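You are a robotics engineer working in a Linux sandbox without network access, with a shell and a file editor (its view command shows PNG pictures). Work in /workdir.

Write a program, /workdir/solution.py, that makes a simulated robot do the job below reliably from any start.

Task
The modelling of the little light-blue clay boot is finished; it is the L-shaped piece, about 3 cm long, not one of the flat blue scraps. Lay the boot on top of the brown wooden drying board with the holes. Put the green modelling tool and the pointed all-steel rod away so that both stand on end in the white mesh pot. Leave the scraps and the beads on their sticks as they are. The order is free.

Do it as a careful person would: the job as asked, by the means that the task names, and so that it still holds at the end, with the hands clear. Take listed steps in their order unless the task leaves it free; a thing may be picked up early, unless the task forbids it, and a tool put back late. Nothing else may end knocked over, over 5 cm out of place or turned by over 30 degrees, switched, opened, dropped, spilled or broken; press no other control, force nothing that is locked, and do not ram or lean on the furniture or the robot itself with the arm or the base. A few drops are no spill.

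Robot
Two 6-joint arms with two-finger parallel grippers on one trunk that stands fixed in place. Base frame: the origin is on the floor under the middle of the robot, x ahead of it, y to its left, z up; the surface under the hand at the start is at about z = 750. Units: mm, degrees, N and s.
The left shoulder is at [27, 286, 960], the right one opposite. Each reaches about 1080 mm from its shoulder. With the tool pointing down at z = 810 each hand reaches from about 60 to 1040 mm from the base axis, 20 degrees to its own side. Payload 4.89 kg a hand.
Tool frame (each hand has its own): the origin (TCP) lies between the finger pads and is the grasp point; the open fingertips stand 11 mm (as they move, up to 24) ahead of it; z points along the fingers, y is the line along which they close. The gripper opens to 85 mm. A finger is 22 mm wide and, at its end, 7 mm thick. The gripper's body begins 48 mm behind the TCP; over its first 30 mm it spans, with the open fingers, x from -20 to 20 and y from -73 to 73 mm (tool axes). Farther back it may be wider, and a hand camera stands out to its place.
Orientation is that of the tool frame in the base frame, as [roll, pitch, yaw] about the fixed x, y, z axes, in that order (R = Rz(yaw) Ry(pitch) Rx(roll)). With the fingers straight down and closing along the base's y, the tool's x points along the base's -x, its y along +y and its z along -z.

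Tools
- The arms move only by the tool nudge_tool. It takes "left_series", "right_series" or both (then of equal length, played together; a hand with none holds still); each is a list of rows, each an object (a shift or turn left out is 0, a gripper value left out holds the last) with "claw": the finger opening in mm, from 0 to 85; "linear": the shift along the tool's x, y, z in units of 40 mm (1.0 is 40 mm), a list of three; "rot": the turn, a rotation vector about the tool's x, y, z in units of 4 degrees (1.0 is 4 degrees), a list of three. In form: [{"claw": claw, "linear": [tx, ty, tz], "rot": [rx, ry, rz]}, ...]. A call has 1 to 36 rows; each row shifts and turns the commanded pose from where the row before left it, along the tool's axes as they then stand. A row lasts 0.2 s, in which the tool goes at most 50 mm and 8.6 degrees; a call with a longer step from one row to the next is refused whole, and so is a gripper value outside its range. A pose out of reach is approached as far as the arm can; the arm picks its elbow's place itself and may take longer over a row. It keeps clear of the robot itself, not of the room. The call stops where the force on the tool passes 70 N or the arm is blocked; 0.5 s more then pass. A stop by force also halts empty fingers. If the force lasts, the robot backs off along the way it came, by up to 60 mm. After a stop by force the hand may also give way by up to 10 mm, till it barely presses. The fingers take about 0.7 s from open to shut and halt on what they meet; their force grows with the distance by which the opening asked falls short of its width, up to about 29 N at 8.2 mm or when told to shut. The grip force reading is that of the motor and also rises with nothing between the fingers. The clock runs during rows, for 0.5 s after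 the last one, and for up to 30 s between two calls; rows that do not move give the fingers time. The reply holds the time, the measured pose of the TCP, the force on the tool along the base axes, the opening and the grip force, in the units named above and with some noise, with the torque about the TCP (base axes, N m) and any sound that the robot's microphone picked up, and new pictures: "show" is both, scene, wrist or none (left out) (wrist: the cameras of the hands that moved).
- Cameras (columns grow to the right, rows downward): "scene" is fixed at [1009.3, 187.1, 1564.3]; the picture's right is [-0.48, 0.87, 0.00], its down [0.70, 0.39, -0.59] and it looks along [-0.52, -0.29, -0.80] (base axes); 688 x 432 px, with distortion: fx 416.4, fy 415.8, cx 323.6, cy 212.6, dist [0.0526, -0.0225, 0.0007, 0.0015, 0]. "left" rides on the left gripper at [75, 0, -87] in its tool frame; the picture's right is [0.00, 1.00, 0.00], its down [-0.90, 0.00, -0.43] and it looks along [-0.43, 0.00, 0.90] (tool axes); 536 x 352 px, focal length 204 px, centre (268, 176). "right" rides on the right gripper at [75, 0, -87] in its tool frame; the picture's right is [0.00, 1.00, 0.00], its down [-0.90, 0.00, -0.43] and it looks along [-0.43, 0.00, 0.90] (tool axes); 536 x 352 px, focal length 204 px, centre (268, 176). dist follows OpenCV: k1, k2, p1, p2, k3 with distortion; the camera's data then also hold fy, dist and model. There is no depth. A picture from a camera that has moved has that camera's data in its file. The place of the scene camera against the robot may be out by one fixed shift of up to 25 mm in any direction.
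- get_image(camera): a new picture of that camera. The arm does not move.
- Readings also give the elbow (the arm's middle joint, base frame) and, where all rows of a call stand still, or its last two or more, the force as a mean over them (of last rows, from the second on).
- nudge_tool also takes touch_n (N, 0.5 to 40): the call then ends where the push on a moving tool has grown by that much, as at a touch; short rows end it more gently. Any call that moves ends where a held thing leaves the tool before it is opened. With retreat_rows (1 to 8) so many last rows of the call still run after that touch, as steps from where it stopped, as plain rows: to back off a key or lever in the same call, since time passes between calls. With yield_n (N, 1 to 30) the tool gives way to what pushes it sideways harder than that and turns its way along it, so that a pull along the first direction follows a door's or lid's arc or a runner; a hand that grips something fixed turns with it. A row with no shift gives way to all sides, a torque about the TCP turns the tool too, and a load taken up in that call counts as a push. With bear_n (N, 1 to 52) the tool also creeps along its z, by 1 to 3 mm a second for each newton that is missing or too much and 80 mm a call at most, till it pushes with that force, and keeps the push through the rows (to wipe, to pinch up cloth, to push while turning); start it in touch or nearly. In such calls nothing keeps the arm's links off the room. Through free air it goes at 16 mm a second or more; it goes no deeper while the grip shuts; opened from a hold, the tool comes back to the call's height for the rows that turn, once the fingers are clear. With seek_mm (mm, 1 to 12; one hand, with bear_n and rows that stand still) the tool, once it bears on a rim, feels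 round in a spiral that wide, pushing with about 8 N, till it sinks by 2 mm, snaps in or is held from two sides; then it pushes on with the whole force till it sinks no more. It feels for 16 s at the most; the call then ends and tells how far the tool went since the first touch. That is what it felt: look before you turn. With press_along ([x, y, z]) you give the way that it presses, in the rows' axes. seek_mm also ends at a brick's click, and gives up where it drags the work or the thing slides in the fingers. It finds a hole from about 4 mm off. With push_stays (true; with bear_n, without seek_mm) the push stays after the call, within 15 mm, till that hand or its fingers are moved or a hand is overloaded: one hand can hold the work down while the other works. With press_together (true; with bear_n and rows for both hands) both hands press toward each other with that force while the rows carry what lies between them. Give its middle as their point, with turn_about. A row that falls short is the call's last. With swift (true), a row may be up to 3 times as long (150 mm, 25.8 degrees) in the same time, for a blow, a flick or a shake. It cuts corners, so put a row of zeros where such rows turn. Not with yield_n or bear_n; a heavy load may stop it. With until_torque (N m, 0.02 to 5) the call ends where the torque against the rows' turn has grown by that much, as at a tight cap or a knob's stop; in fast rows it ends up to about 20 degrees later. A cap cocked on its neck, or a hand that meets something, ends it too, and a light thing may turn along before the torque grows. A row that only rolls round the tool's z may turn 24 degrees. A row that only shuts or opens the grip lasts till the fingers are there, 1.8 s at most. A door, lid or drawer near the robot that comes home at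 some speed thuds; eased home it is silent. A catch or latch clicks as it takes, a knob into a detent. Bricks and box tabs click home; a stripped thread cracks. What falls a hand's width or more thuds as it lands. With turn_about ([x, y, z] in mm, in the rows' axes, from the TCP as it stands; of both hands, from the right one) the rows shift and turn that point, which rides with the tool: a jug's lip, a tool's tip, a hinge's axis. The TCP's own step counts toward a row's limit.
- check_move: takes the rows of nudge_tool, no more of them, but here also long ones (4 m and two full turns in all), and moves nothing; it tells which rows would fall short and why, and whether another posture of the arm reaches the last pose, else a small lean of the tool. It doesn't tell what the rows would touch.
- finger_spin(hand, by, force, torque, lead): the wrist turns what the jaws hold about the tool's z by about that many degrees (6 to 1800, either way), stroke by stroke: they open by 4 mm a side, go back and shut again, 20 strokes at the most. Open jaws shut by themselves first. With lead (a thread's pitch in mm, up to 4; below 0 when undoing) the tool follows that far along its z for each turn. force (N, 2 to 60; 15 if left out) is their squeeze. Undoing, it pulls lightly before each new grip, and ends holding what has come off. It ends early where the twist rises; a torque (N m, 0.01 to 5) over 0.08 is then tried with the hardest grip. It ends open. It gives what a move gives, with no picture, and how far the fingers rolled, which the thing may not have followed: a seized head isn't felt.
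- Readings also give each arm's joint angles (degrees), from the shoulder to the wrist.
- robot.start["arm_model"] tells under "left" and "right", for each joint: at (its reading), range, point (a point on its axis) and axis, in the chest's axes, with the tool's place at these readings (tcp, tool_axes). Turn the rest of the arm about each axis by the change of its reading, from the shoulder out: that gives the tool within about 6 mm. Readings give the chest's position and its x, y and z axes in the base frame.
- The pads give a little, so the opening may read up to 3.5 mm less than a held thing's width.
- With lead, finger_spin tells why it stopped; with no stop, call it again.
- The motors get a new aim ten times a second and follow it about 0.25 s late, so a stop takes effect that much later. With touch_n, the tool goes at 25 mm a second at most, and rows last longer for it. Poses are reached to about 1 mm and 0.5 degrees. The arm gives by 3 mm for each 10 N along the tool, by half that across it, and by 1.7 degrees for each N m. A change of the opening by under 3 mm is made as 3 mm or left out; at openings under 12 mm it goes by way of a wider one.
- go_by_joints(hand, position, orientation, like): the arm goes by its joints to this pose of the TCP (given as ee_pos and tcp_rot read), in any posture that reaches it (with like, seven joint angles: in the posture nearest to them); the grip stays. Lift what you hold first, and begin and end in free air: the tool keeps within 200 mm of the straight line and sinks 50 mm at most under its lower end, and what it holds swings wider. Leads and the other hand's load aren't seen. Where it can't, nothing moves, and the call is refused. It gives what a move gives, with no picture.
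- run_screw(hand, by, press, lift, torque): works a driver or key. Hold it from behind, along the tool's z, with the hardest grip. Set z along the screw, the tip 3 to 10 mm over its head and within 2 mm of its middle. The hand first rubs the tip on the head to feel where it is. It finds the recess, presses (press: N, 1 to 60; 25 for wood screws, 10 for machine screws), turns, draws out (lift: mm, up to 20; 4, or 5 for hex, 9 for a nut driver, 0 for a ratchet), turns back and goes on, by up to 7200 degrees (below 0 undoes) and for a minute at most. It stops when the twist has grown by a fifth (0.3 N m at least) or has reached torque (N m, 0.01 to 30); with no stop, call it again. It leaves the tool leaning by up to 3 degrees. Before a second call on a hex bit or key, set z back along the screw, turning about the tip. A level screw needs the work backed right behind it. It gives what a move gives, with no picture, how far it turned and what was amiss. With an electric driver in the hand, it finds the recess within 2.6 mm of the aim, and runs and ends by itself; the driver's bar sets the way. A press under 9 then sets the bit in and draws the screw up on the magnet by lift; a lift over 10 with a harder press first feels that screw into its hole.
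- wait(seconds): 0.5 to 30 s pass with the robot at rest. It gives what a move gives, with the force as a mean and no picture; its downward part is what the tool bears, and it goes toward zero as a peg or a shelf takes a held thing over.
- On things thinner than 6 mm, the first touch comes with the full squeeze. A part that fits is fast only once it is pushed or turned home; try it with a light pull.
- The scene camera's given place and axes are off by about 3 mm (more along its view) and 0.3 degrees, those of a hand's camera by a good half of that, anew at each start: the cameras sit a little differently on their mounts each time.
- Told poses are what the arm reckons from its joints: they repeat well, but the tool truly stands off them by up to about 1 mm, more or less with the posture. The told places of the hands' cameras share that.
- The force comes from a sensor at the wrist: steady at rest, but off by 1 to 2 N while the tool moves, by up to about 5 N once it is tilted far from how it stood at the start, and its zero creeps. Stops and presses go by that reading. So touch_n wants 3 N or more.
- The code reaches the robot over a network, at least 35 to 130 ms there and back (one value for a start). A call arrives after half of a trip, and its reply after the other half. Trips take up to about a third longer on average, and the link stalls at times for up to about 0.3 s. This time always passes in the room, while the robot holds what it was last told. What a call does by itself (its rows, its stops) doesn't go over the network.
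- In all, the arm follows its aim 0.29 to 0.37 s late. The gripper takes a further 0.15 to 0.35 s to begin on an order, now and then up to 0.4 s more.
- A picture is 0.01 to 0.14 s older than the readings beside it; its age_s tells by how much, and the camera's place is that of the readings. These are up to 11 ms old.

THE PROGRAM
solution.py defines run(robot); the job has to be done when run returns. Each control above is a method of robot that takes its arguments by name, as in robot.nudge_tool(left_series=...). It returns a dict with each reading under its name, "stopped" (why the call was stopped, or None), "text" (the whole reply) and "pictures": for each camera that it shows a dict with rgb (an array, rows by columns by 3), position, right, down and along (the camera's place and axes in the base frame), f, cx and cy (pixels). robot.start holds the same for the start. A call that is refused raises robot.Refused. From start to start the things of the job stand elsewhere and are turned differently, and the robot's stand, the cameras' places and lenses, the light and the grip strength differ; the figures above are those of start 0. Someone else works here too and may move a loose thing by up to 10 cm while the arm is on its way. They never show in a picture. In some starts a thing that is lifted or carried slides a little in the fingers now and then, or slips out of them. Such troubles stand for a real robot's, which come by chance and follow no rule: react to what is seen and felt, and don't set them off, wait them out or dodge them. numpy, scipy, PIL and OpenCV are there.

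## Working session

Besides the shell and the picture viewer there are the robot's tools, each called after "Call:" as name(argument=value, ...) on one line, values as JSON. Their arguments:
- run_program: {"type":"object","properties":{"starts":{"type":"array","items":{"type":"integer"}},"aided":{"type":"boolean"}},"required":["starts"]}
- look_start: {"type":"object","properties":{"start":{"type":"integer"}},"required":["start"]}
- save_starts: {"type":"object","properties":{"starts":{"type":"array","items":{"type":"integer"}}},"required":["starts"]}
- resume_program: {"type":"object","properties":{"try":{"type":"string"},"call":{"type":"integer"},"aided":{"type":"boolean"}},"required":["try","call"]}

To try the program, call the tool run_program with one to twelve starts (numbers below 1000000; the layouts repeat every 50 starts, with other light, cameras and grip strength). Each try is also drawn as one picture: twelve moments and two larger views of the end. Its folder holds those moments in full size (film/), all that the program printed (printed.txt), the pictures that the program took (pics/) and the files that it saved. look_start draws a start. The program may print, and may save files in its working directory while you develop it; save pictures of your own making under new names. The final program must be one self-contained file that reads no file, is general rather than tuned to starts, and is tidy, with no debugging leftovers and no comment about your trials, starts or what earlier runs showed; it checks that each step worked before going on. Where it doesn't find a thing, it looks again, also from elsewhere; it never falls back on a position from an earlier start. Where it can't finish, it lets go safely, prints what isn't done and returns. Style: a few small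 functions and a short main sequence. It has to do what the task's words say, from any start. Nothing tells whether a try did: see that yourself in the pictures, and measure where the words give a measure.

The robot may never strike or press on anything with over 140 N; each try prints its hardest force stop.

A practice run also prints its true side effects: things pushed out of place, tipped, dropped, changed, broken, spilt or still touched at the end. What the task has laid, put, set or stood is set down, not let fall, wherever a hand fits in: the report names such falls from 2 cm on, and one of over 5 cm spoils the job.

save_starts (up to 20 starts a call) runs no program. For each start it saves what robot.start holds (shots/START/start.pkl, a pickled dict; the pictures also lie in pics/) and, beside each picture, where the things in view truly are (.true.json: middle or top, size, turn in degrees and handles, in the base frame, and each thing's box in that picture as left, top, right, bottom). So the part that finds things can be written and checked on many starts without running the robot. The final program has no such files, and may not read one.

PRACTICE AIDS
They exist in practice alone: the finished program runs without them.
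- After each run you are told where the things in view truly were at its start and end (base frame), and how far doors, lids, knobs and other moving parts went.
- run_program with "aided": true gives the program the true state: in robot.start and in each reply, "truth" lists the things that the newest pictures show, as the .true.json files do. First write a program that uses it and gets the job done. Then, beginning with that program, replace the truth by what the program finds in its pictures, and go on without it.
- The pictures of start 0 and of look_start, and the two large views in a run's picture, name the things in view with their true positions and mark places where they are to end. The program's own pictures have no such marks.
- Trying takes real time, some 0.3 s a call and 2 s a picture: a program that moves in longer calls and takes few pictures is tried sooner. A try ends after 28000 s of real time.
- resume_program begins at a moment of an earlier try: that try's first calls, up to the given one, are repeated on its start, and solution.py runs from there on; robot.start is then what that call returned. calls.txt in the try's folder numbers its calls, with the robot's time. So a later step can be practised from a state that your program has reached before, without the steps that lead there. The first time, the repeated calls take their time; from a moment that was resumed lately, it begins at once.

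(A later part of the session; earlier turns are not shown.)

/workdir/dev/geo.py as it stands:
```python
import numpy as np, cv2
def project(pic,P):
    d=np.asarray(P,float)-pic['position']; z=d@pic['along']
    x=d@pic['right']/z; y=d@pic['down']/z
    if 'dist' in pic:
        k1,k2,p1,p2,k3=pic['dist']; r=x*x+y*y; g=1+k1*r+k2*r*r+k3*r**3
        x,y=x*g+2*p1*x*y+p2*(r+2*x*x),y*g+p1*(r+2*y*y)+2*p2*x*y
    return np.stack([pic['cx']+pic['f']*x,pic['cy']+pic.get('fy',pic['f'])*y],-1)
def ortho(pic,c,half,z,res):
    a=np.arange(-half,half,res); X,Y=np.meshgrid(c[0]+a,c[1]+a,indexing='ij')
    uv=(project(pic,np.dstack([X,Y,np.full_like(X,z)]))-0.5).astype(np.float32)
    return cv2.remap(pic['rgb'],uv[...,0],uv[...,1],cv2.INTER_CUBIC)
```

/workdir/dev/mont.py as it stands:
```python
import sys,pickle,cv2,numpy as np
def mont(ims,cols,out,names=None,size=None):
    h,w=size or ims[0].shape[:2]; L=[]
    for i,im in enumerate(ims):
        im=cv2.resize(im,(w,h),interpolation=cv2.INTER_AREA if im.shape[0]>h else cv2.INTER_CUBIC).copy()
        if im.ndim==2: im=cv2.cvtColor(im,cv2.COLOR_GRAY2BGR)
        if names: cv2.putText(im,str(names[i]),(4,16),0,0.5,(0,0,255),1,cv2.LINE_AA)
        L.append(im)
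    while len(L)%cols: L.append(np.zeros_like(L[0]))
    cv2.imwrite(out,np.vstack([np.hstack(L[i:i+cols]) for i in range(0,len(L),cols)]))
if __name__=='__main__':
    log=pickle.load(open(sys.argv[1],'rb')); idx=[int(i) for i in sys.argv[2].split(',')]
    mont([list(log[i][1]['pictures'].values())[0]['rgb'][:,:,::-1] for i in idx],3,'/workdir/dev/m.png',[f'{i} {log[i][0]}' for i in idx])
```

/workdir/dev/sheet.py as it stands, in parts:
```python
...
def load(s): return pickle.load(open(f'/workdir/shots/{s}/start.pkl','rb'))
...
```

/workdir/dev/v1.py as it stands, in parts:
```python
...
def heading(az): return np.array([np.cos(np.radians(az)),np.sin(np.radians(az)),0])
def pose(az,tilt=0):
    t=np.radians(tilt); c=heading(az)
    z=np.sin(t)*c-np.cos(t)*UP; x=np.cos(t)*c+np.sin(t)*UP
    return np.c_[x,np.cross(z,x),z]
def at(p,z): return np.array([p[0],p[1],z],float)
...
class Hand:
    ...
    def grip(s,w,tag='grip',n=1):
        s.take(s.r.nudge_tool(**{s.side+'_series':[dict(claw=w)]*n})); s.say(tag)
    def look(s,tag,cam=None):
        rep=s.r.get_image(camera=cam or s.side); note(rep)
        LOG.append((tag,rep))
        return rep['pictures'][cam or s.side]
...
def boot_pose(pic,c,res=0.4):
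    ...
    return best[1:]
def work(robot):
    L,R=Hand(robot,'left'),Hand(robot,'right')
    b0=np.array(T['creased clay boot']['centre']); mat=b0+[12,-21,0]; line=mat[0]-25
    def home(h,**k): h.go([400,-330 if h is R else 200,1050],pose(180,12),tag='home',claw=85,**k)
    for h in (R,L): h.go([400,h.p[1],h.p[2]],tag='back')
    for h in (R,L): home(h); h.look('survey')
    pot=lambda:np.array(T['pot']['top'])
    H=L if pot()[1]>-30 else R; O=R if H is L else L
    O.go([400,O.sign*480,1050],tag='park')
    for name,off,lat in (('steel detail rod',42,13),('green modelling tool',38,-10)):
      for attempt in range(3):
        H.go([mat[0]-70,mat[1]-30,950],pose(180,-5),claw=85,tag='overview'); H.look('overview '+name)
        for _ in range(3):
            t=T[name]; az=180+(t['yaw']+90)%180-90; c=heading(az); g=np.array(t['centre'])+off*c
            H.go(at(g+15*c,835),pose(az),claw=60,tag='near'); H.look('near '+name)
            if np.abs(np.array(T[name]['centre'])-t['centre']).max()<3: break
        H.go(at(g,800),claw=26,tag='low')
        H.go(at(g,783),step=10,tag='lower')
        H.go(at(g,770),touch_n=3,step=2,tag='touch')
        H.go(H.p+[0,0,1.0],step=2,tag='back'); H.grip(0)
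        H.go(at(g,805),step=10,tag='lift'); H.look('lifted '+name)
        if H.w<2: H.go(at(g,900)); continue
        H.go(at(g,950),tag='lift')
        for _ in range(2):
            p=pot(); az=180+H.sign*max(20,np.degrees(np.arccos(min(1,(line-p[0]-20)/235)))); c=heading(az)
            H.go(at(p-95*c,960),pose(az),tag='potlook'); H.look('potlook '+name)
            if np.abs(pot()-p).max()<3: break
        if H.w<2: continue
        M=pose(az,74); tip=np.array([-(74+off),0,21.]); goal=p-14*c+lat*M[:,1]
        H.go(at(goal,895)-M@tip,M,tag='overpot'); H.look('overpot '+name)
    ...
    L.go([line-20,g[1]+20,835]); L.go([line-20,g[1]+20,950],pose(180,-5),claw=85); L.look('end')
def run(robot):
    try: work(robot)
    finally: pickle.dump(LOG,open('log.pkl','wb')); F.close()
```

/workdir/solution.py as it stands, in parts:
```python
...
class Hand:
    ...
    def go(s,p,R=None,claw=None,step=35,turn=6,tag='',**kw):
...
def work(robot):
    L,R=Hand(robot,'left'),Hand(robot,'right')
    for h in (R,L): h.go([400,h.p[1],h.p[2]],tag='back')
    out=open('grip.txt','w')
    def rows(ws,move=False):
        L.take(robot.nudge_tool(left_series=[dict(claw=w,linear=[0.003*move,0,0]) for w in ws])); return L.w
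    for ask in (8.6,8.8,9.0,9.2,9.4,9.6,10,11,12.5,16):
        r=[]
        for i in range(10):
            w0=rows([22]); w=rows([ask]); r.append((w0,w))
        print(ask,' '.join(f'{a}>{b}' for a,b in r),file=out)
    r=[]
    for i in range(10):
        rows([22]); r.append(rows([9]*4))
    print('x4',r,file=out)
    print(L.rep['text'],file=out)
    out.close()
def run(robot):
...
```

```bash
cd /workdir; head -12 runs/010_start8/grip.txt; head -12 runs/010_start2/grip.txt
```

```text
8.6 22.3>9.1 22.1>7.9 22.1>8.4 22.3>8.9 22.1>7.7 21.6>9.6 22.3>9.1 22.1>8.4 22.3>8.9 21.6>9.6
8.8 22.3>8.9 22.1>7.9 22.1>7.9 22.1>7.9 22.1>8.4 22.3>8.9 21.6>9.6 21.6>9.1 22.3>8.9 22.1>9.6
9.0 21.6>9.6 22.3>8.9 22.1>7.9 22.1>7.9 22.1>8.4 22.3>8.9 21.6>9.1 22.3>8.9 21.6>9.6 22.3>8.9
9.2 22.1>10.1 22.1>10.1 22.1>10.1 22.1>10.1 22.1>10.1 22.1>10.1 22.1>10.1 22.1>10.1 22.1>10.1 22.1>10.1
9.4 22.1>10.1 22.1>10.1 22.1>10.1 22.1>10.1 22.1>10.1 22.1>10.1 22.1>10.1 22.1>10.1 22.1>10.1 22.1>10.1
9.6 22.1>10.1 22.1>10.1 22.1>10.1 22.1>10.1 22.1>10.1 22.1>10.1 22.1>10.1 22.1>10.1 22.1>10.1 22.1>10.1
10 22.1>10.1 22.1>10.1 22.1>10.1 22.1>10.1 22.1>10.1 22.1>10.1 22.1>10.1 22.1>10.1 22.1>10.1 22.1>10.1
11 22.1>10.8 22.1>10.8 22.1>10.8 22.1>10.8 22.1>10.8 22.1>10.8 22.1>10.8 22.1>10.8 22.1>10.8 22.1>10.8
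12.5 22.1>12.7 22.1>12.7 22.1>12.7 22.1>12.7 22.1>12.7 22.1>12.7 22.1>12.7 22.1>12.7 22.1>12.7 22.1>12.7
16 22.1>16.1 22.1>16.1 22.1>16.1 22.1>16.1 22.1>16.1 22.1>16.1 22.1>16.1 22.1>16.1 22.1>16.1 22.1>16.1
x4 [10.1, 10.1, 10.1, 10.1, 10.1, 10.1, 10.1, 10.1, 10.1, 10.1]
t: 305.0
8.6 21.5>9.3 22.3>8.7 21.5>9.6 22.3>8.7 22.0>8.1 22.0>8.4 22.3>8.4 22.3>9.3 22.0>8.4 22.3>8.7
8.8 22.0>9.6 21.5>9.6 21.5>9.3 22.3>8.7 22.0>8.1 22.0>9.6 21.5>9.6 22.3>9.3 22.0>8.4 22.3>8.7
9.0 21.5>9.6 21.5>9.3 22.3>8.4 22.3>9.3 22.0>8.4 22.3>8.4 22.3>9.3 22.0>8.4 22.3>8.7 21.5>9.3
9.2 22.3>8.7 21.5>9.6 22.3>9.3 22.0>9.9 22.0>9.9 22.0>9.9 22.0>9.9 22.0>9.9 22.0>9.9 22.0>9.9
9.4 22.0>9.9 22.0>9.9 22.0>9.9 22.0>9.9 22.0>9.9 22.0>9.9 22.0>9.9 22.0>9.9 22.0>9.9 22.0>9.9
9.6 22.0>9.9 22.0>9.9 22.0>9.9 22.0>9.9 22.0>9.9 22.0>9.9 22.0>9.9 22.0>9.9 22.0>9.9 22.0>9.9
10 22.0>9.9 22.0>9.9 22.0>9.9 22.0>9.9 22.0>9.9 22.0>9.9 22.0>9.9 22.0>9.9 22.0>9.9 22.0>9.9
11 22.0>10.7 22.0>10.7 22.0>10.7 22.0>10.7 22.0>10.7 22.0>10.7 22.0>10.7 22.0>10.7 22.0>10.7 22.0>10.7
12.5 22.0>11.9 22.0>11.9 22.0>11.9 22.0>11.9 22.0>11.9 22.0>11.9 22.0>11.9 22.0>11.9 22.0>11.9 22.0>11.9
16 22.0>15.9 22.0>15.9 22.0>15.9 22.0>15.9 22.0>15.9 22.0>15.9 22.0>15.9 22.0>15.9 22.0>15.9 22.0>15.9
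x4 [8.1, 8.1, 8.4, 8.7, 9.6, 9.6, 9.3, 8.4, 8.7, 9.6]
t: 295.8
```

```bash
cd /workdir; python3 - <<'E'
src=open('solution.py').read()
a=src.index("    for ask in (8.6"); b=src.index("    out.close()")
new='''    for w0 in np.arange(18,25,0.5):
        r=[]
        for i in range(4):
            z=rows([0]); a=rows([w0])
            if i>1: L.go(L.p+[0,0,10*(-1)**i])
            r.append((a,rows([9.0])))
        print(w0,z,' '.join(f'{a}>{b}' for a,b in r),file=out)
    for ask in np.arange(7,11,0.25):
        rows([0]); a=rows([22]); print(f'{ask}:{a}>{rows([ask])}',end=' ',file=out)
'''
open('solution.py','w').write(src[:a]+new+src[b:])
E
```

```text
(no output)
```

Call:
run_program(starts=[2])

```text
start 2: the program ran to its end; ended at 317 s after 246 calls; force stops 0; side effects: none; picture: runs/011_start2/film.png
truly, at the start (base frame, mm): creased clay boot middle [603.0, -28.0, 758.0]; wooden drying board middle [718.0, 106.0, 765.0], turned -108.0 degrees; green modelling tool middle [533.0, -78.0, 756.0], turned 37.0 degrees; pot top [288.0, -81.0, 754.0], turned -22.0 degrees; steel detail rod middle [594.0, -120.0, 756.0], turned 36.0 degrees; tablet next key middle [607.0, -318.0, 852.0], slid to -0.0 (shut 0.0, open 1.0); lamp head middle [702.0, -140.0, 1115.0], turned to 15.0 degrees (shut 0.0, open 30.0); tablet back key middle [595.0, -306.0, 827.0], slid to -0.0 (shut 0.0, open 1.0); blue clay ball middle [515.0, 285.0, 769.0]; white tablet middle [658.0, -244.0, 818.0], turned -136.0 degrees; tablet holder middle [661.0, -247.0, 817.0], turned to 0.1 degrees (shut 0.0, open -45.0); black clay ball middle [588.0, 275.0, 765.0]; lid middle [800.0, -520.0, 960.0], turned -90.0 degrees; tablet case stand middle [674.0,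 -261.0, 794.0], turned to 0.0 degrees (shut 0.0, open -40.0); white work tile middle [545.0, 310.0, 753.0], turned -88.0 degrees; pink clay ball middle [580.0, 345.0, 768.0]
truly, at the end (base frame, mm): creased clay boot middle [603.0, -28.0, 758.0]; wooden drying board middle [718.0, 106.0, 765.0], turned -108.0 degrees; green modelling tool middle [533.0, -78.0, 756.0], turned 37.0 degrees; pot top [288.0, -81.0, 754.0], turned -22.0 degrees; steel detail rod middle [594.0, -120.0, 756.0], turned 36.0 degrees; blue clay ball middle [515.0, 285.0, 769.0]; tablet next key middle [607.0, -318.0, 852.0], slid to -0.0 (shut 0.0, open 1.0); tablet back key middle [595.0, -306.0, 827.0], slid to -0.0 (shut 0.0, open 1.0); bead bowl middle [490.0, -340.0, 767.0], turned -90.0 degrees; white work tile middle [545.0, 310.0, 753.0], turned -88.0 degrees; black clay ball middle [588.0, 275.0, 765.0]; large display base middle [550.0, -460.0, 802.0], turned -90.0 degrees; turntable plate middle [550.0, -460.0, 791.0], turned to -0.0 degrees (shut 0.0, open 360.0); pink clay ball middle [580.0, 345.0, 768.0]; pointed clay offcut middle [535.0, 21.0, 755.0]; clear clay roller middle [545.0, 413.0, 762.0], turned -89.0 degrees
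truly, parts that move: tablet next key slides from 0 (shut) to 1 (open) mm: -0 at the start, -0 to -0 on the way, -0 at the end; lamp head turns from 0 (shut) to 30 (open) degrees: 15 at the start, 15 to 15 on the way, 15 at the end; tablet back key slides from 0 (shut) to 1 (open) mm: -0 at the start, -0 to -0 on the way, -0 at the end; tablet holder turns from 0 (shut) to -45 (open) degrees: 0.1 at the start, 0.1 to 0.1 on the way, 0.1 at the end; tablet case stand turns from 0 (shut) to -40 (open) degrees: 0 at the start, 0 to 0 on the way, 0 at the end; turntable plate turns from 0 (shut) to 360 (open) degrees: -0 at the start, -0 to -0 on the way, -0 at the end
```

```bash
cd /workdir; cat runs/011_start2/grip.txt
```

```text
18.0 0.0 18.0>9.9 18.0>9.9 18.0>9.9 18.0>9.9
18.5 0.0 18.8>9.9 18.8>9.9 18.8>9.9 18.8>9.9
19.0 0.0 18.8>9.9 18.8>9.9 18.8>9.9 18.8>9.9
19.5 0.0 20.0>9.9 20.0>9.9 20.0>9.9 20.0>9.9
20.0 0.0 20.0>9.9 20.0>9.9 20.0>9.9 20.0>9.9
20.5 0.0 20.9>9.9 20.9>9.9 20.9>9.9 20.9>9.9
21.0 0.0 20.9>9.9 20.9>9.9 20.9>9.9 20.9>9.9
21.5 0.0 22.0>9.9 22.0>9.9 22.0>9.9 22.0>9.9
22.0 0.0 22.0>9.9 22.0>9.9 22.0>9.9 22.0>9.9
22.5 0.0 22.9>9.9 22.9>9.9 22.9>9.9 22.9>9.9
23.0 0.0 22.9>9.9 22.9>9.9 22.9>9.9 22.9>9.9
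23.5 0.0 24.1>9.9 24.1>9.9 24.1>9.9 24.1>9.9
24.0 0.0 24.1>9.9 24.1>9.9 24.1>9.9 24.1>9.9
24.5 0.0 24.9>9.9 24.9>9.9 24.9>9.9 24.9>9.9
7.0:22.0>6.1 7.25:22.0>8.1 7.5:22.0>8.1 7.75:22.0>8.1 8.0:22.0>8.1 8.25:22.0>8.1 8.5:22.0>8.1 8.75:22.0>8.1 9.0:22.0>9.9 9.25:22.0>9.9 9.5:22.0>9.9 9.75:22.0>9.9 10.0:22.0>9.9 10.25:22.0>9.9 10.5:22.0>10.7 10.75:22.0>10.7 
```

```bash
cd /workdir; python3 - <<'E'
import pickle
for run in ('007_start2','007_start1','007_start24'):
  log=pickle.load(open(f'runs/{run}/log.pkl','rb'))
  for i,(t,r) in enumerate(log):
    if t in('near boot','laid','end'):
        for x in r['truth']:
            if 'boot' in x['name']: print(run,i,t,{k:v for k,v in x.items() if k not in('name','box','corners')}, len(x['corners']))
print([x for x in log[-1][1]['truth'] if 'boot' in x['name']])
E
```

```text
007_start2 17 near boot {'centre': [603.0, -28.0, 758.0], 'top_z': 764.0} 4
007_start2 21 near boot {'centre': [602.0, -30.0, 758.0], 'top_z': 764.0} 4
007_start2 25 near boot {'centre': [602.0, -29.0, 758.0], 'top_z': 764.0} 4
007_start2 31 laid {'centre': [669.0, 53.0, 783.0], 'top_z': 789.0} 4
007_start2 32 end {'centre': [669.0, 53.0, 783.0], 'top_z': 789.0} 4
007_start1 17 near boot {'centre': [653.0, -78.0, 758.0], 'top_z': 764.0} 4
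007_start1 21 near boot {'centre': [653.0, -78.0, 758.0], 'top_z': 764.0} 4
007_start1 25 near boot {'centre': [650.0, -77.0, 758.0], 'top_z': 769.0} 4
007_start1 31 laid {'centre': [650.0, -77.0, 758.0], 'top_z': 769.0} 4
007_start1 32 end {'centre': [650.0, -77.0, 758.0], 'top_z': 769.0} 4
007_start24 17 near boot {'centre': [653.0, -28.0, 758.0], 'top_z': 764.0} 4
007_start24 21 near boot {'centre': [652.0, -28.0, 758.0], 'top_z': 764.0} 4
007_start24 27 laid {'centre': [719.0, 54.0, 783.0], 'top_z': 789.0} 4
007_start24 28 end {'centre': [719.0, 54.0, 783.0], 'top_z': 789.0} 4
[{'name': 'creased clay boot', 'centre': [719.0, 54.0, 783.0], 'corners': [[722.0, 40.0, 784.0], [726.0, 65.0, 786.0], [713.0, 62.0, 785.0], [719.0, 41.0, 784.0]], 'top_z': 789.0}]
```

```bash
cd /workdir; python3 - <<'E'
src=open('solution.py').read()
a=src.index("    for w0 in np.arange(18"); b=src.index("    out.close()")
new='''    for ask in (8.5,8.5,8.5):
        rows([0]); r=[]
        for i in range(9):
            a=rows([22]); r.append((a,rows([ask])))
        print(ask,' '.join(f'{a}>{b}' for a,b in r),file=out)
    for pre in (1,2,3,4,5,6,7,8):
        r=[]
        for i in range(2):
            rows([0]); rows([22]); z=rows([pre]); a=rows([22]); r.append((z,a,rows([9])))
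        print('shut,22,pre',pre,r,file=out)
    for pre in (3,4,5,6,7,8,9,10):
        rows([0]); z=rows([pre]); a=rows([22]); print('shut,pre',pre,z,a,rows([9]),file=out)
'''
open('solution.py','w').write(src[:a]+new+src[b:])
E
```

```text
(no output)
```

Call:
run_program(starts=[2,8])

```text
start 2: the program ran to its end; ended at 228 s after 171 calls; force stops 0; side effects: none; picture: runs/012_start2/film.png
truly, at the start (base frame, mm): creased clay boot middle [603.0, -28.0, 758.0]; wooden drying board middle [718.0, 106.0, 765.0], turned -108.0 degrees; green modelling tool middle [533.0, -78.0, 756.0], turned 37.0 degrees; pot top [288.0, -81.0, 754.0], turned -22.0 degrees; steel detail rod middle [594.0, -120.0, 756.0], turned 36.0 degrees; tablet next key middle [607.0, -318.0, 852.0], slid to -0.0 (shut 0.0, open 1.0); lamp head middle [702.0, -140.0, 1115.0], turned to 15.0 degrees (shut 0.0, open 30.0); tablet back key middle [595.0, -306.0, 827.0], slid to -0.0 (shut 0.0, open 1.0); blue clay ball middle [515.0, 285.0, 769.0]; white tablet middle [658.0, -244.0, 818.0], turned -136.0 degrees; tablet holder middle [661.0, -247.0, 817.0], turned to 0.1 degrees (shut 0.0, open -45.0); black clay ball middle [588.0, 275.0, 765.0]; lid middle [800.0, -520.0, 960.0], turned -90.0 degrees; tablet case stand middle [674.0, -261.0, 794.0], turned to 0.0 degrees (shut 0.0, open -40.0); white work tile middle [545.0, 310.0, 753.0], turned -88.0 degrees; pink clay ball middle [580.0, 345.0, 768.0]
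truly, at the end (base frame, mm): creased clay boot middle [603.0, -28.0, 758.0]; wooden drying board middle [718.0, 106.0, 765.0], turned -108.0 degrees; green modelling tool middle [533.0, -78.0, 756.0], turned 37.0 degrees; pot top [288.0, -81.0, 754.0], turned -22.0 degrees; steel detail rod middle [594.0, -120.0, 756.0], turned 36.0 degrees; blue clay ball middle [515.0, 285.0, 769.0]; tablet next key middle [607.0, -318.0, 852.0], slid to -0.0 (shut 0.0, open 1.0); tablet back key middle [595.0, -306.0, 827.0], slid to -0.0 (shut 0.0, open 1.0); bead bowl middle [490.0, -340.0, 767.0], turned -90.0 degrees; white work tile middle [545.0, 310.0, 753.0], turned -88.0 degrees; black clay ball middle [588.0, 275.0, 765.0]; large display base middle [550.0, -460.0, 802.0], turned -90.0 degrees; turntable plate middle [550.0, -460.0, 791.0], turned to -0.0 degrees (shut 0.0, open 360.0); pink clay ball middle [580.0, 345.0, 768.0]; pointed clay offcut middle [535.0, 21.0, 755.0]; clear clay roller middle [545.0, 413.0, 762.0], turned -89.0 degrees
truly, parts that move: tablet next key slides from 0 (shut) to 1 (open) mm: -0 at the start, -0 to -0 on the way, -0 at the end; lamp head turns from 0 (shut) to 30 (open) degrees: 15 at the start, 15 to 15 on the way, 15 at the end; tablet back key slides from 0 (shut) to 1 (open) mm: -0 at the start, -0 to -0 on the way, -0 at the end; tablet holder turns from 0 (shut) to -45 (open) degrees: 0.1 at the start, 0.1 to 0.1 on the way, 0.1 at the end; tablet case stand turns from 0 (shut) to -40 (open) degrees: 0 at the start, 0 to 0 on the way, 0 at the end; turntable plate turns from 0 (shut) to 360 (open) degrees: -0 at the start, -0 to -0 on the way, -0 at the end

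start 8: the program ran to its end; ended at 235 s after 171 calls; force stops 0; side effects: none; picture: runs/012_start8/film.png
truly, at the start (base frame, mm): creased clay boot middle [653.0, -78.0, 758.0]; wooden drying board middle [768.0, 56.0, 765.0], turned -108.0 degrees; green modelling tool middle [583.0, -128.0, 756.0], turned 37.0 degrees; pot top [473.0, -247.0, 754.0], turned -90.0 degrees; steel detail rod middle [644.0, -170.0, 756.0], turned 36.0 degrees; tablet next key middle [657.0, -368.0, 852.0], slid to -0.0 (shut 0.0, open 1.0); lamp head middle [752.0, -190.0, 1115.0], turned to 15.0 degrees (shut 0.0, open 30.0); tablet back key middle [645.0, -356.0, 827.0], slid to -0.0 (shut 0.0, open 1.0); white tablet middle [708.0, -294.0, 818.0], turned -136.0 degrees; tablet holder middle [711.0, -297.0, 817.0], turned to 0.1 degrees (shut 0.0, open -45.0); lid middle [850.0, -570.0, 960.0], turned -90.0 degrees; tablet case stand middle [724.0, -311.0, 794.0], turned to 0.0 degrees (shut 0.0, open -40.0); tablet power key middle [627.0, -337.0, 787.0], slid to -0.0 (shut 0.0, open 1.0); large display base middle [600.0, -510.0, 802.0], turned -90.0 degrees; rinse glass middle [765.0, -475.0, 792.0], turned -90.0 degrees; bead jar lid middle [880.0, -465.0, 834.0], turned -90.0 degrees
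truly, at the end (base frame, mm): creased clay boot middle [653.0, -78.0, 758.0]; wooden drying board middle [768.0, 56.0, 765.0], turned -108.0 degrees; green modelling tool middle [583.0, -128.0, 756.0], turned 37.0 degrees; pot top [473.0, -247.0, 754.0], turned -90.0 degrees; steel detail rod middle [644.0, -170.0, 756.0], turned 36.0 degrees; brush pot middle [473.0, -247.0, 799.0], turned -90.0 degrees; bead bowl middle [540.0, -390.0, 767.0], turned -90.0 degrees; tablet next key middle [657.0, -368.0, 852.0], slid to -0.0 (shut 0.0, open 1.0); tablet back key middle [645.0, -356.0, 827.0], slid to -0.0 (shut 0.0, open 1.0); large display base middle [600.0, -510.0, 802.0], turned -90.0 degrees; tablet power key middle [627.0, -337.0, 787.0], slid to -0.0 (shut 0.0, open 1.0); blue clay ball middle [565.0, 235.0, 769.0]; turntable plate middle [600.0, -510.0, 791.0], turned to -0.0 degrees (shut 0.0, open 360.0); modelling turntable middle [600.0, -510.0, 766.0], turned -90.0 degrees; white work tile middle [595.0, 260.0, 753.0], turned -88.0 degrees; pointed clay offcut middle [585.0, -29.0, 755.0]
truly, parts that move: tablet next key slides from 0 (shut) to 1 (open) mm: -0 at the start, -0 to -0 on the way, -0 at the end; lamp head turns from 0 (shut) to 30 (open) degrees: 15 at the start, 15 to 15 on the way, 15 at the end; tablet back key slides from 0 (shut) to 1 (open) mm: -0 at the start, -0 to -0 on the way, -0 at the end; tablet holder turns from 0 (shut) to -45 (open) degrees: 0.1 at the start, 0.1 to 0.1 on the way, 0.1 at the end; tablet case stand turns from 0 (shut) to -40 (open) degrees: 0 at the start, 0 to 0 on the way, 0 at the end; tablet power key slides from 0 (shut) to 1 (open) mm: -0 at the start, -0 to -0 on the way, -0 at the end; turntable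 plate turns from 0 (shut) to 360 (open) degrees: -0 at the start, -0 to -0 on the way, -0 at the end
```

```bash
cd /workdir; cat runs/012_start2/grip.txt runs/012_start8/grip.txt
```

```text
8.5 22.0>8.1 22.0>8.1 22.0>8.1 22.0>8.1 22.0>8.1 22.0>8.1 22.0>8.4 22.3>8.7 21.5>7.5
8.5 22.0>8.1 22.0>8.1 22.0>8.1 22.0>8.1 22.0>8.1 22.0>8.1 22.0>8.4 22.3>8.7 21.5>9.3
8.5 22.0>8.1 22.0>8.1 22.0>8.1 22.0>8.1 22.0>8.1 22.0>8.1 22.0>8.4 22.3>8.7 21.5>7.5
shut,22,pre 1 [(0.0, 22.0, 9.9), (0.0, 22.0, 9.9)]
shut,22,pre 2 [(2.0, 22.0, 9.9), (2.0, 22.0, 9.9)]
shut,22,pre 3 [(2.0, 22.0, 9.9), (2.0, 22.0, 9.9)]
shut,22,pre 4 [(4.1, 22.0, 9.9), (4.1, 22.0, 9.9)]
shut,22,pre 5 [(6.1, 22.0, 9.9), (6.1, 22.0, 9.9)]
shut,22,pre 6 [(6.1, 22.0, 9.9), (6.1, 22.0, 9.9)]
shut,22,pre 7 [(6.1, 22.0, 9.9), (6.1, 22.0, 9.9)]
shut,22,pre 8 [(8.1, 22.0, 9.9), (8.1, 22.0, 9.9)]
shut,pre 3 2.0 22.0 9.9
shut,pre 4 4.1 22.0 9.9
shut,pre 5 6.1 22.0 9.9
shut,pre 6 6.1 22.0 9.9
shut,pre 7 8.1 22.0 9.9
shut,pre 8 8.1 22.0 9.9
shut,pre 9 9.9 22.0 9.9
shut,pre 10 9.9 22.0 9.9
8.5 22.1>7.9 22.1>7.9 22.1>7.9 21.6>7.7 21.6>9.6 22.3>8.9 22.1>7.9 22.1>7.9 22.1>7.7
8.5 22.1>7.9 22.1>7.9 22.1>7.9 21.6>7.7 21.6>9.6 22.3>8.9 22.1>7.9 22.1>7.7 21.6>7.7
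8.5 22.1>7.9 22.1>7.9 22.1>7.9 21.6>7.7 21.6>9.6 22.3>8.9 22.1>7.9 22.1>7.7 21.6>7.7
shut,22,pre 1 [(0.0, 22.1, 10.1), (0.0, 22.1, 10.1)]
shut,22,pre 2 [(1.9, 22.1, 10.1), (1.9, 22.1, 10.1)]
shut,22,pre 3 [(4.1, 22.1, 10.1), (4.1, 22.1, 10.1)]
shut,22,pre 4 [(4.1, 22.1, 10.1), (4.1, 22.1, 10.1)]
shut,22,pre 5 [(6.0, 22.1, 10.1), (6.0, 22.1, 10.1)]
shut,22,pre 6 [(6.0, 22.1, 10.1), (6.0, 22.1, 10.1)]
shut,22,pre 7 [(7.9, 22.1, 10.1), (7.9, 22.1, 10.1)]
shut,22,pre 8 [(7.9, 22.1, 10.1), (7.9, 22.1, 10.1)]
shut,pre 3 1.9 22.1 10.1
shut,pre 4 4.1 22.1 10.1
shut,pre 5 6.0 22.1 10.1
shut,pre 6 6.0 22.1 10.1
shut,pre 7 7.9 22.1 10.1
shut,pre 8 7.9 22.1 10.1
shut,pre 9 10.1 22.1 10.1
shut,pre 10 10.1 22.1 10.1
```

```bash
cd /workdir; python3 - <<'E'
src=open('dev/v1.py').read()
a=src.index("def work(robot):"); b=src.index("def run(robot):")
new='''def work(robot):
    L,R=Hand(robot,'left'),Hand(robot,'right')
    b0=np.array(T['creased clay boot']['centre']); mat=b0+[12,-21,0]; line=mat[0]-25
    for h in (R,L): h.go([400,h.p[1],h.p[2]],tag='back')
    R.go([400,-480,1050])
    L.go([mat[0]-50,mat[1]+130,950],pose(180,-5),claw=85,tag='overview'); L.look('overview boot')
    b=b0
    L.go([min(b[0],line),b[1],815],pose(210),claw=60,tag='near')
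    for w in (8,):
        L.go(at(b-10*heading(210),810),pose(210),claw=60,tag='near'); pic=L.look('near boot')
        o,yaw=boot_pose(pic,b); g=o+16*heading(yaw)
        L.go(at(g+10*heading(yaw),790),pose(yaw+180),claw=40,tag='over'); pic=L.look('over boot')
        o,yaw=boot_pose(pic,b); g=o+15*heading(yaw)
        L.grip(0); L.grip(22)
        L.go(at(g,790),pose(yaw+180),step=6,tag='down')
        L.go(at(g,778.5),pose(yaw+180),step=6,tag='down'); L.look('at boot')
        L.grip(w); L.look('gripped'); L.go(at(g,790),step=8,tag='up'); L.look('lifted boot')
        L.go(at(g,790)+[-30,0,0],step=15,tag='up'); L.go(at(g,790),step=15,tag='up'); robot.wait(seconds=8); L.look('lifted boot')
        L.go(at(g,779),step=4,tag='down'); L.grip(22); L.look('released')
        L.go(at(g,790),step=8); L.go(at(g+10*heading(yaw),790),pose(yaw+180),claw=40,tag='over'); pic=L.look('over boot after')
        o,yaw=boot_pose(pic,b)
'''
open('solution.py','w').write(src[:a]+new+src[b:])
E
```

```text
(no output)
```

Call:
run_program(starts=[8], aided=true)

```text
start 8: the program ran to its end; ended at 39 s after 29 calls; force stops 0; side effects: none; picture: runs/013_start8/film.png
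truly, at the start (base frame, mm): creased clay boot middle [653.0, -78.0, 758.0]; wooden drying board middle [768.0, 56.0, 765.0], turned -108.0 degrees; green modelling tool middle [583.0, -128.0, 756.0], turned 37.0 degrees; pot top [473.0, -247.0, 754.0], turned -90.0 degrees; steel detail rod middle [644.0, -170.0, 756.0], turned 36.0 degrees; tablet next key middle [657.0, -368.0, 852.0], slid to -0.0 (shut 0.0, open 1.0); lamp head middle [752.0, -190.0, 1115.0], turned to 15.0 degrees (shut 0.0, open 30.0); tablet back key middle [645.0, -356.0, 827.0], slid to -0.0 (shut 0.0, open 1.0); white tablet middle [708.0, -294.0, 818.0], turned -136.0 degrees; tablet holder middle [711.0, -297.0, 817.0], turned to 0.1 degrees (shut 0.0, open -45.0); lid middle [850.0, -570.0, 960.0], turned -90.0 degrees; tablet case stand middle [724.0, -311.0, 794.0], turned to 0.0 degrees (shut 0.0, open -40.0); tablet power key middle [627.0, -337.0, 787.0], slid to -0.0 (shut 0.0, open 1.0); large display base middle [600.0, -510.0, 802.0], turned -90.0 degrees; rinse glass middle [765.0, -475.0, 792.0], turned -90.0 degrees; bead jar lid middle [880.0, -465.0, 834.0], turned -90.0 degrees
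truly, at the end (base frame, mm): creased clay boot middle [652.0, -76.0, 758.0]; wooden drying board middle [768.0, 56.0, 765.0], turned -108.0 degrees; green modelling tool middle [583.0, -128.0, 756.0], turned 37.0 degrees; pot top [473.0, -247.0, 754.0], turned -90.0 degrees; steel detail rod middle [644.0, -170.0, 756.0], turned 36.0 degrees; clay trimming middle [674.0, -92.0, 754.0], turned -90.0 degrees; oval clay offcut middle [698.0, -36.0, 755.0]; clay trimming middle [636.0, -48.0, 753.0], turned -90.0 degrees; grey craft mat middle [665.0, -99.0, 751.0], turned -90.0 degrees; clay trimming middle [651.0, -109.0, 753.0], turned -90.0 degrees; clay trimming middle [722.0, -22.0, 753.0], turned -90.0 degrees; big clay offcut middle [652.0, -127.0, 755.0]; pointed clay offcut middle [585.0, -29.0, 755.0]; pink bead stick middle [771.0, 42.0, 796.0], turned -108.0 degrees; pink clay bead middle [770.0, 42.0, 837.0], turned -108.0 degrees; clay trimming middle [549.0, 30.0, 754.0], turned -90.0 degrees
truly, parts that move: tablet next key slides from 0 (shut) to 1 (open) mm: -0 at the start, -0 to -0 on the way, -0 at the end; lamp head turns from 0 (shut) to 30 (open) degrees: 15 at the start, 15 to 15 on the way, 15 at the end; tablet back key slides from 0 (shut) to 1 (open) mm: -0 at the start, -0 to -0 on the way, -0 at the end; tablet holder turns from 0 (shut) to -45 (open) degrees: 0.1 at the start, 0.1 to 0.1 on the way, 0.1 at the end; tablet case stand turns from 0 (shut) to -40 (open) degrees: 0 at the start, 0 to 0 on the way, 0 at the end; tablet power key slides from 0 (shut) to 1 (open) mm: -0 at the start, -0 to -0 on the way, -0 at the end; turntable plate turns from 0 (shut) to 360 (open) degrees: -0 at the start, -0 to -0 on the way, -0 at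 the end
```

```bash
cd /workdir; cut -c1-170 runs/013_start8/trace.txt | tail -22; python3 - <<'E'
import pickle,sys,cv2
sys.path.insert(0,'dev')
from mont import mont
log=pickle.load(open('runs/013_start8/log.pkl','rb'))
ims=[r['pictures']['left']['rgb'][130:250,208:328,::-1] for t,r in log[2:]]
mont(ims,4,'dev/m.png',[t for t,r in log[2:]],size=(400,400))
E
```

```text
near left t 10.4 p [639.4 -78.4 814.9] err [-0.6 -0.4 -0.1] F [0.2, 0.1, 0.2] w 60.5 g 0.1  
near left t 11.3 p [661.8 -72.9 810.1] err [0.1 0.1 0.1] F [-0.3, -0.2, 0.2] w 60.5 g 0.1  
   boot fit (np.float32(0.7469356), array([651., -72., 758.]), 32) {'name': 'creased clay boot', 'centre': [653.0, -78.0, 758.0], 'corners': [[657.0, -92.0, 760.0], [659.
over left t 13.9 p [673.  -58.4 789.6] err [-0.  -0.2 -0.4] F [-0.1, -0.1, 0.3] w 40.3 g 0.1  
   boot fit (np.float32(0.7691483), array([650.6, -72.8, 758. ]), 34) {'name': 'creased clay boot', 'centre': [653.0, -78.0, 758.0], 'corners': [[657.0, -92.0, 760.0], [6
grip left t 16.2 p [673.  -58.4 789.7] err None F [-0.1, 0.0, 0.2] w 0.0 g 24.0  
grip left t 17.7 p [673.  -58.4 789.7] err None F [-0.1, 0.0, 0.2] w 22.1 g 0.0  
down left t 18.9 p [663.4 -64.5 790.1] err [ 0.4 -0.1  0.1] F [0.3, 0.2, 0.1] w 22.1 g 0.1  
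down left t 20.0 p [662.4 -64.3 778.2] err [-0.6  0.1 -0.3] F [0.1, -0.2, 0.4] w 22.1 g 0.0  
grip left t 21.4 p [662.4 -64.3 778.2] err None F [-0.1, -0.2, 0.5] w 7.9 g 0.0  
     truth creased clay boot [653. -77. 770.] None None
up left t 22.6 p [663.2 -64.5 790.4] err [ 0.2 -0.1  0.4] F [0.2, 0.2, -0.1] w 7.9 g 0.0  
     truth creased clay boot [623. -77. 770.] None None
up left t 24.0 p [633.5 -64.3 790.2] err [0.5 0.1 0.2] F [0.3, 0.1, 0.3] w 7.9 g 0.3  
     truth creased clay boot [652. -77. 770.] None None
up left t 25.1 p [662.8 -64.1 789.6] err [-0.2  0.3 -0.4] F [-0.2, 0.1, 0.5] w 7.9 g 0.5  
     truth creased clay boot [652. -77. 759.] None None
down left t 35.1 p [662.8 -64.  779.2] err [-0.2  0.4  0.2] F [0.1, -0.3, 0.6] w 7.9 g 0.6  
grip left t 36.5 p [662.8 -64.1 779.2] err None F [0.1, -0.1, 0.5] w 22.1 g 0.1  
 left t 37.6 p [663.4 -65.4 790.6] err [ 0.4 -1.   0.6] F [-0.1, 0.0, 0.0] w 22.1 g 0.0  
over left t 39.2 p [671.  -58.4 789.2] err [-0.3  0.4 -0.8] F [-0.1, -0.4, 0.4] w 40.1 g 0.1  
   boot fit (np.float32(0.75182223), array([649.4, -71.6, 758. ]), 42) {'name': 'creased clay boot', 'centre': [652.0, -76.0, 758.0], 'corners': [[659.0, -89.0, 759.0], [
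```

View /workdir/dev/m.png

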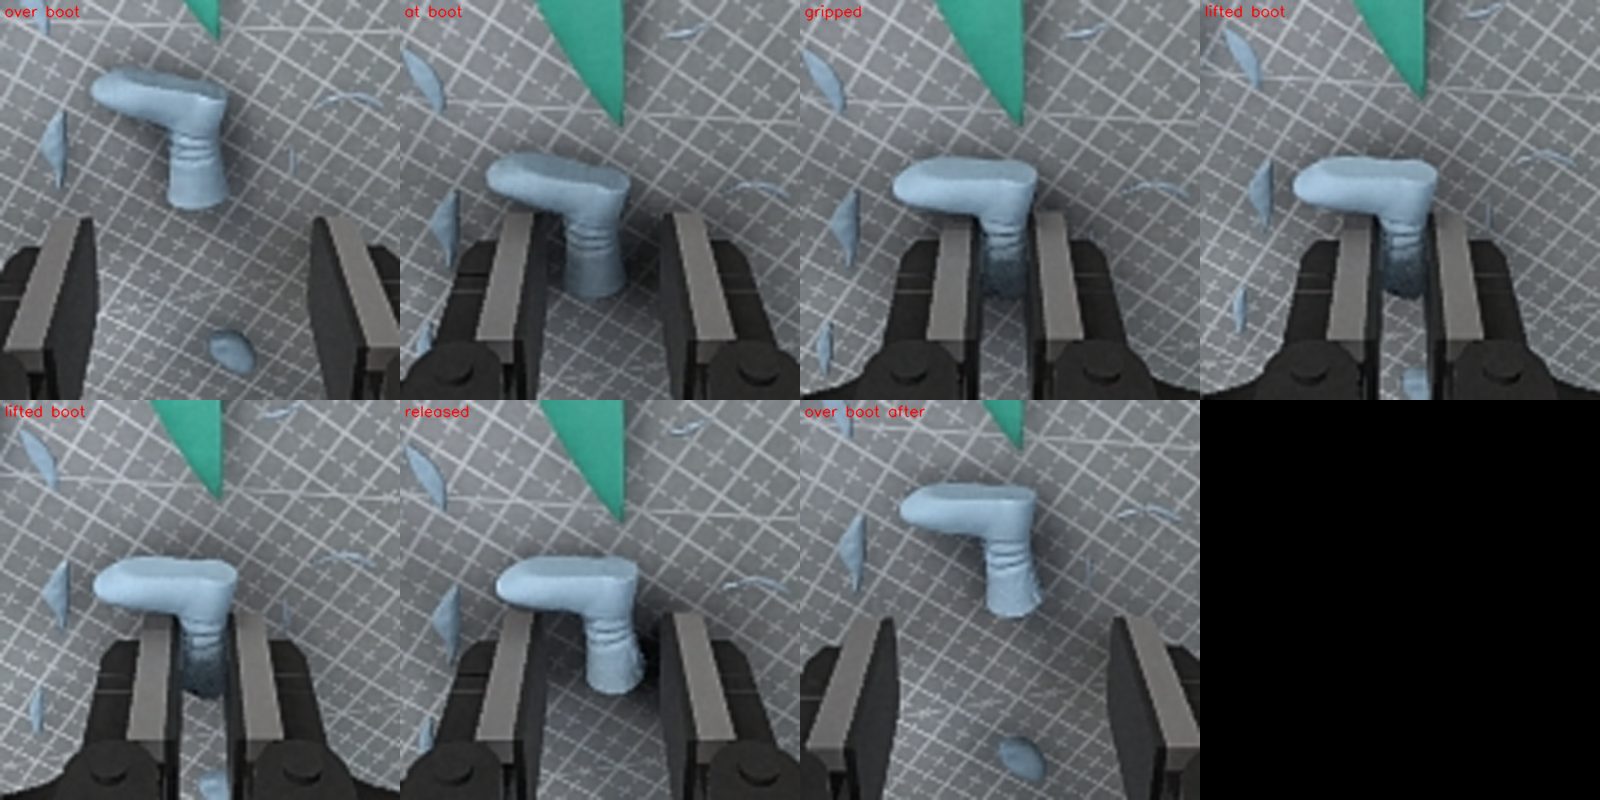

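```bash
cd /workdir
python3 - <<'E'
import pickle,numpy as np,glob
np.set_printoptions(precision=1,suppress=True,linewidth=200)
first=True
for f in sorted(glob.glob('runs/007*/log.pkl'))+['runs/008_start1/log.pkl']:
    log=pickle.load(open(f,'rb')); print(f)
    for t,r in log:
        if t.split()[0] in('lifted','potlook','overpot','in') and 'boot' not in t:
            pic=list(r['pictures'].values())[0]; n=t.split(' ',1)[1]
            y=np.array(pic['right']); x=-0.9*np.array(pic['down'])-0.43*np.array(pic['along']); x/=np.linalg.norm(x); z=np.cross(x,y)
            R=np.c_[x,y,z]; p=np.array(pic['position'])-R@[75,0,-87]
            for q in r['truth']:
                if q['name']==n:
                    if first: print(q); first=False
                    print('  ',t[:14],R.T@(np.array(q['centre'])-p),end='')
            if t.startswith('in'): print()
E
```

```text
runs/007_start1/log.pkl
{'name': 'steel detail rod', 'centre': [643.0, -171.0, 784.0], 'size': [148.0, 7.0, 7.0], 'yaw': 36.0, 'tilt': 2, 'foot_top_z': [778.0, 789.0]}
   lifted steel d [-41.2  -0.4  21.4]   potlook steel  [-42.1   0.   22.2]   overpot steel  [-41.7   0.4  21.6]   in steel detai [-41.8   0.2  21.3]
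   lifted green m [-36.9  -4.5  22.4]   potlook green  [-37.   -5.1  22.1]   overpot green  [-37.6  -5.1  22.4]   in green model [-37.9  -4.8  21.3]
runs/007_start12/log.pkl
   lifted steel d [-41.1  -0.2  21.3]   potlook steel  [-42.6  -0.4  22.8]   overpot steel  [-41.5   0.7  24.1]runs/007_start15/log.pkl
   lifted steel d [-38.6  14.2  49.6]   lifted steel d [-41.3  -0.1  22. ]   potlook steel  [-41.2  -0.1  22.4]   overpot steel  [-41.5  -0.5  22.2]runs/007_start2/log.pkl
   lifted steel d [-42.   -0.2  21.7]   potlook steel  [-42.   -0.   21.8]   overpot steel  [-42.    0.5  22.1]   in steel detai [-42.   -0.4  21.4]
   lifted green m [-37.   -4.9  21.4]   potlook green  [-37.   -5.   21.8]   overpot green  [-37.9  -5.2  22.2]   in green model [-37.7  -4.8  21.8]
runs/007_start24/log.pkl
   lifted steel d [-42.5   0.6  21.3]   potlook steel  [-42.5   0.5  21.3]   overpot steel  [-41.8   0.6  21.2]   in steel detai [-42.    0.4  19.8]
   lifted green m [-37.8  -3.8  22. ]   potlook green  [-36.7  -3.8  21.3]   overpot green  [-36.7  -4.1  21.5]   in green model [-37.1  -4.4  21. ]
runs/007_start8/log.pkl
   lifted steel d [-42.5   0.1  20.6]   potlook steel  [-42.7  -0.3  20.8]   overpot steel  [-41.8  -0.2  20.6]   in steel detai [-41.9   0.1  19.5]
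   lifted green m [-37.1  -5.3  21.4]   potlook green  [-40.   -6.3  21.6]   overpot green  [-39.2  -5.6  22.6]   in green model [-39.7  -6.2  21.3]
runs/008_start1/log.pkl
```

```bash
cd /workdir; python3 - <<'E'
import pickle,sys,cv2,numpy as np,glob
sys.path.insert(0,'dev')
from mont import mont
from geo import ortho
ims=[];names=[]
for s in (1,2,8,12,15,24):
    log=pickle.load(open(f'runs/007_start{s}/log.pkl','rb'))
    for k in (2,3):
        t,r=log[k]; pic=list(r['pictures'].values())[0]
        c=[q['centre'] for q in r['truth'] if q['name']=='steel detail rod'][0]
        ims.append(ortho(pic,c,120,756,0.6)[:,:,::-1]); names.append(f'{s} {t}')
mont(ims,4,'dev/m.png',names)
E
```

```text
(no output)
```

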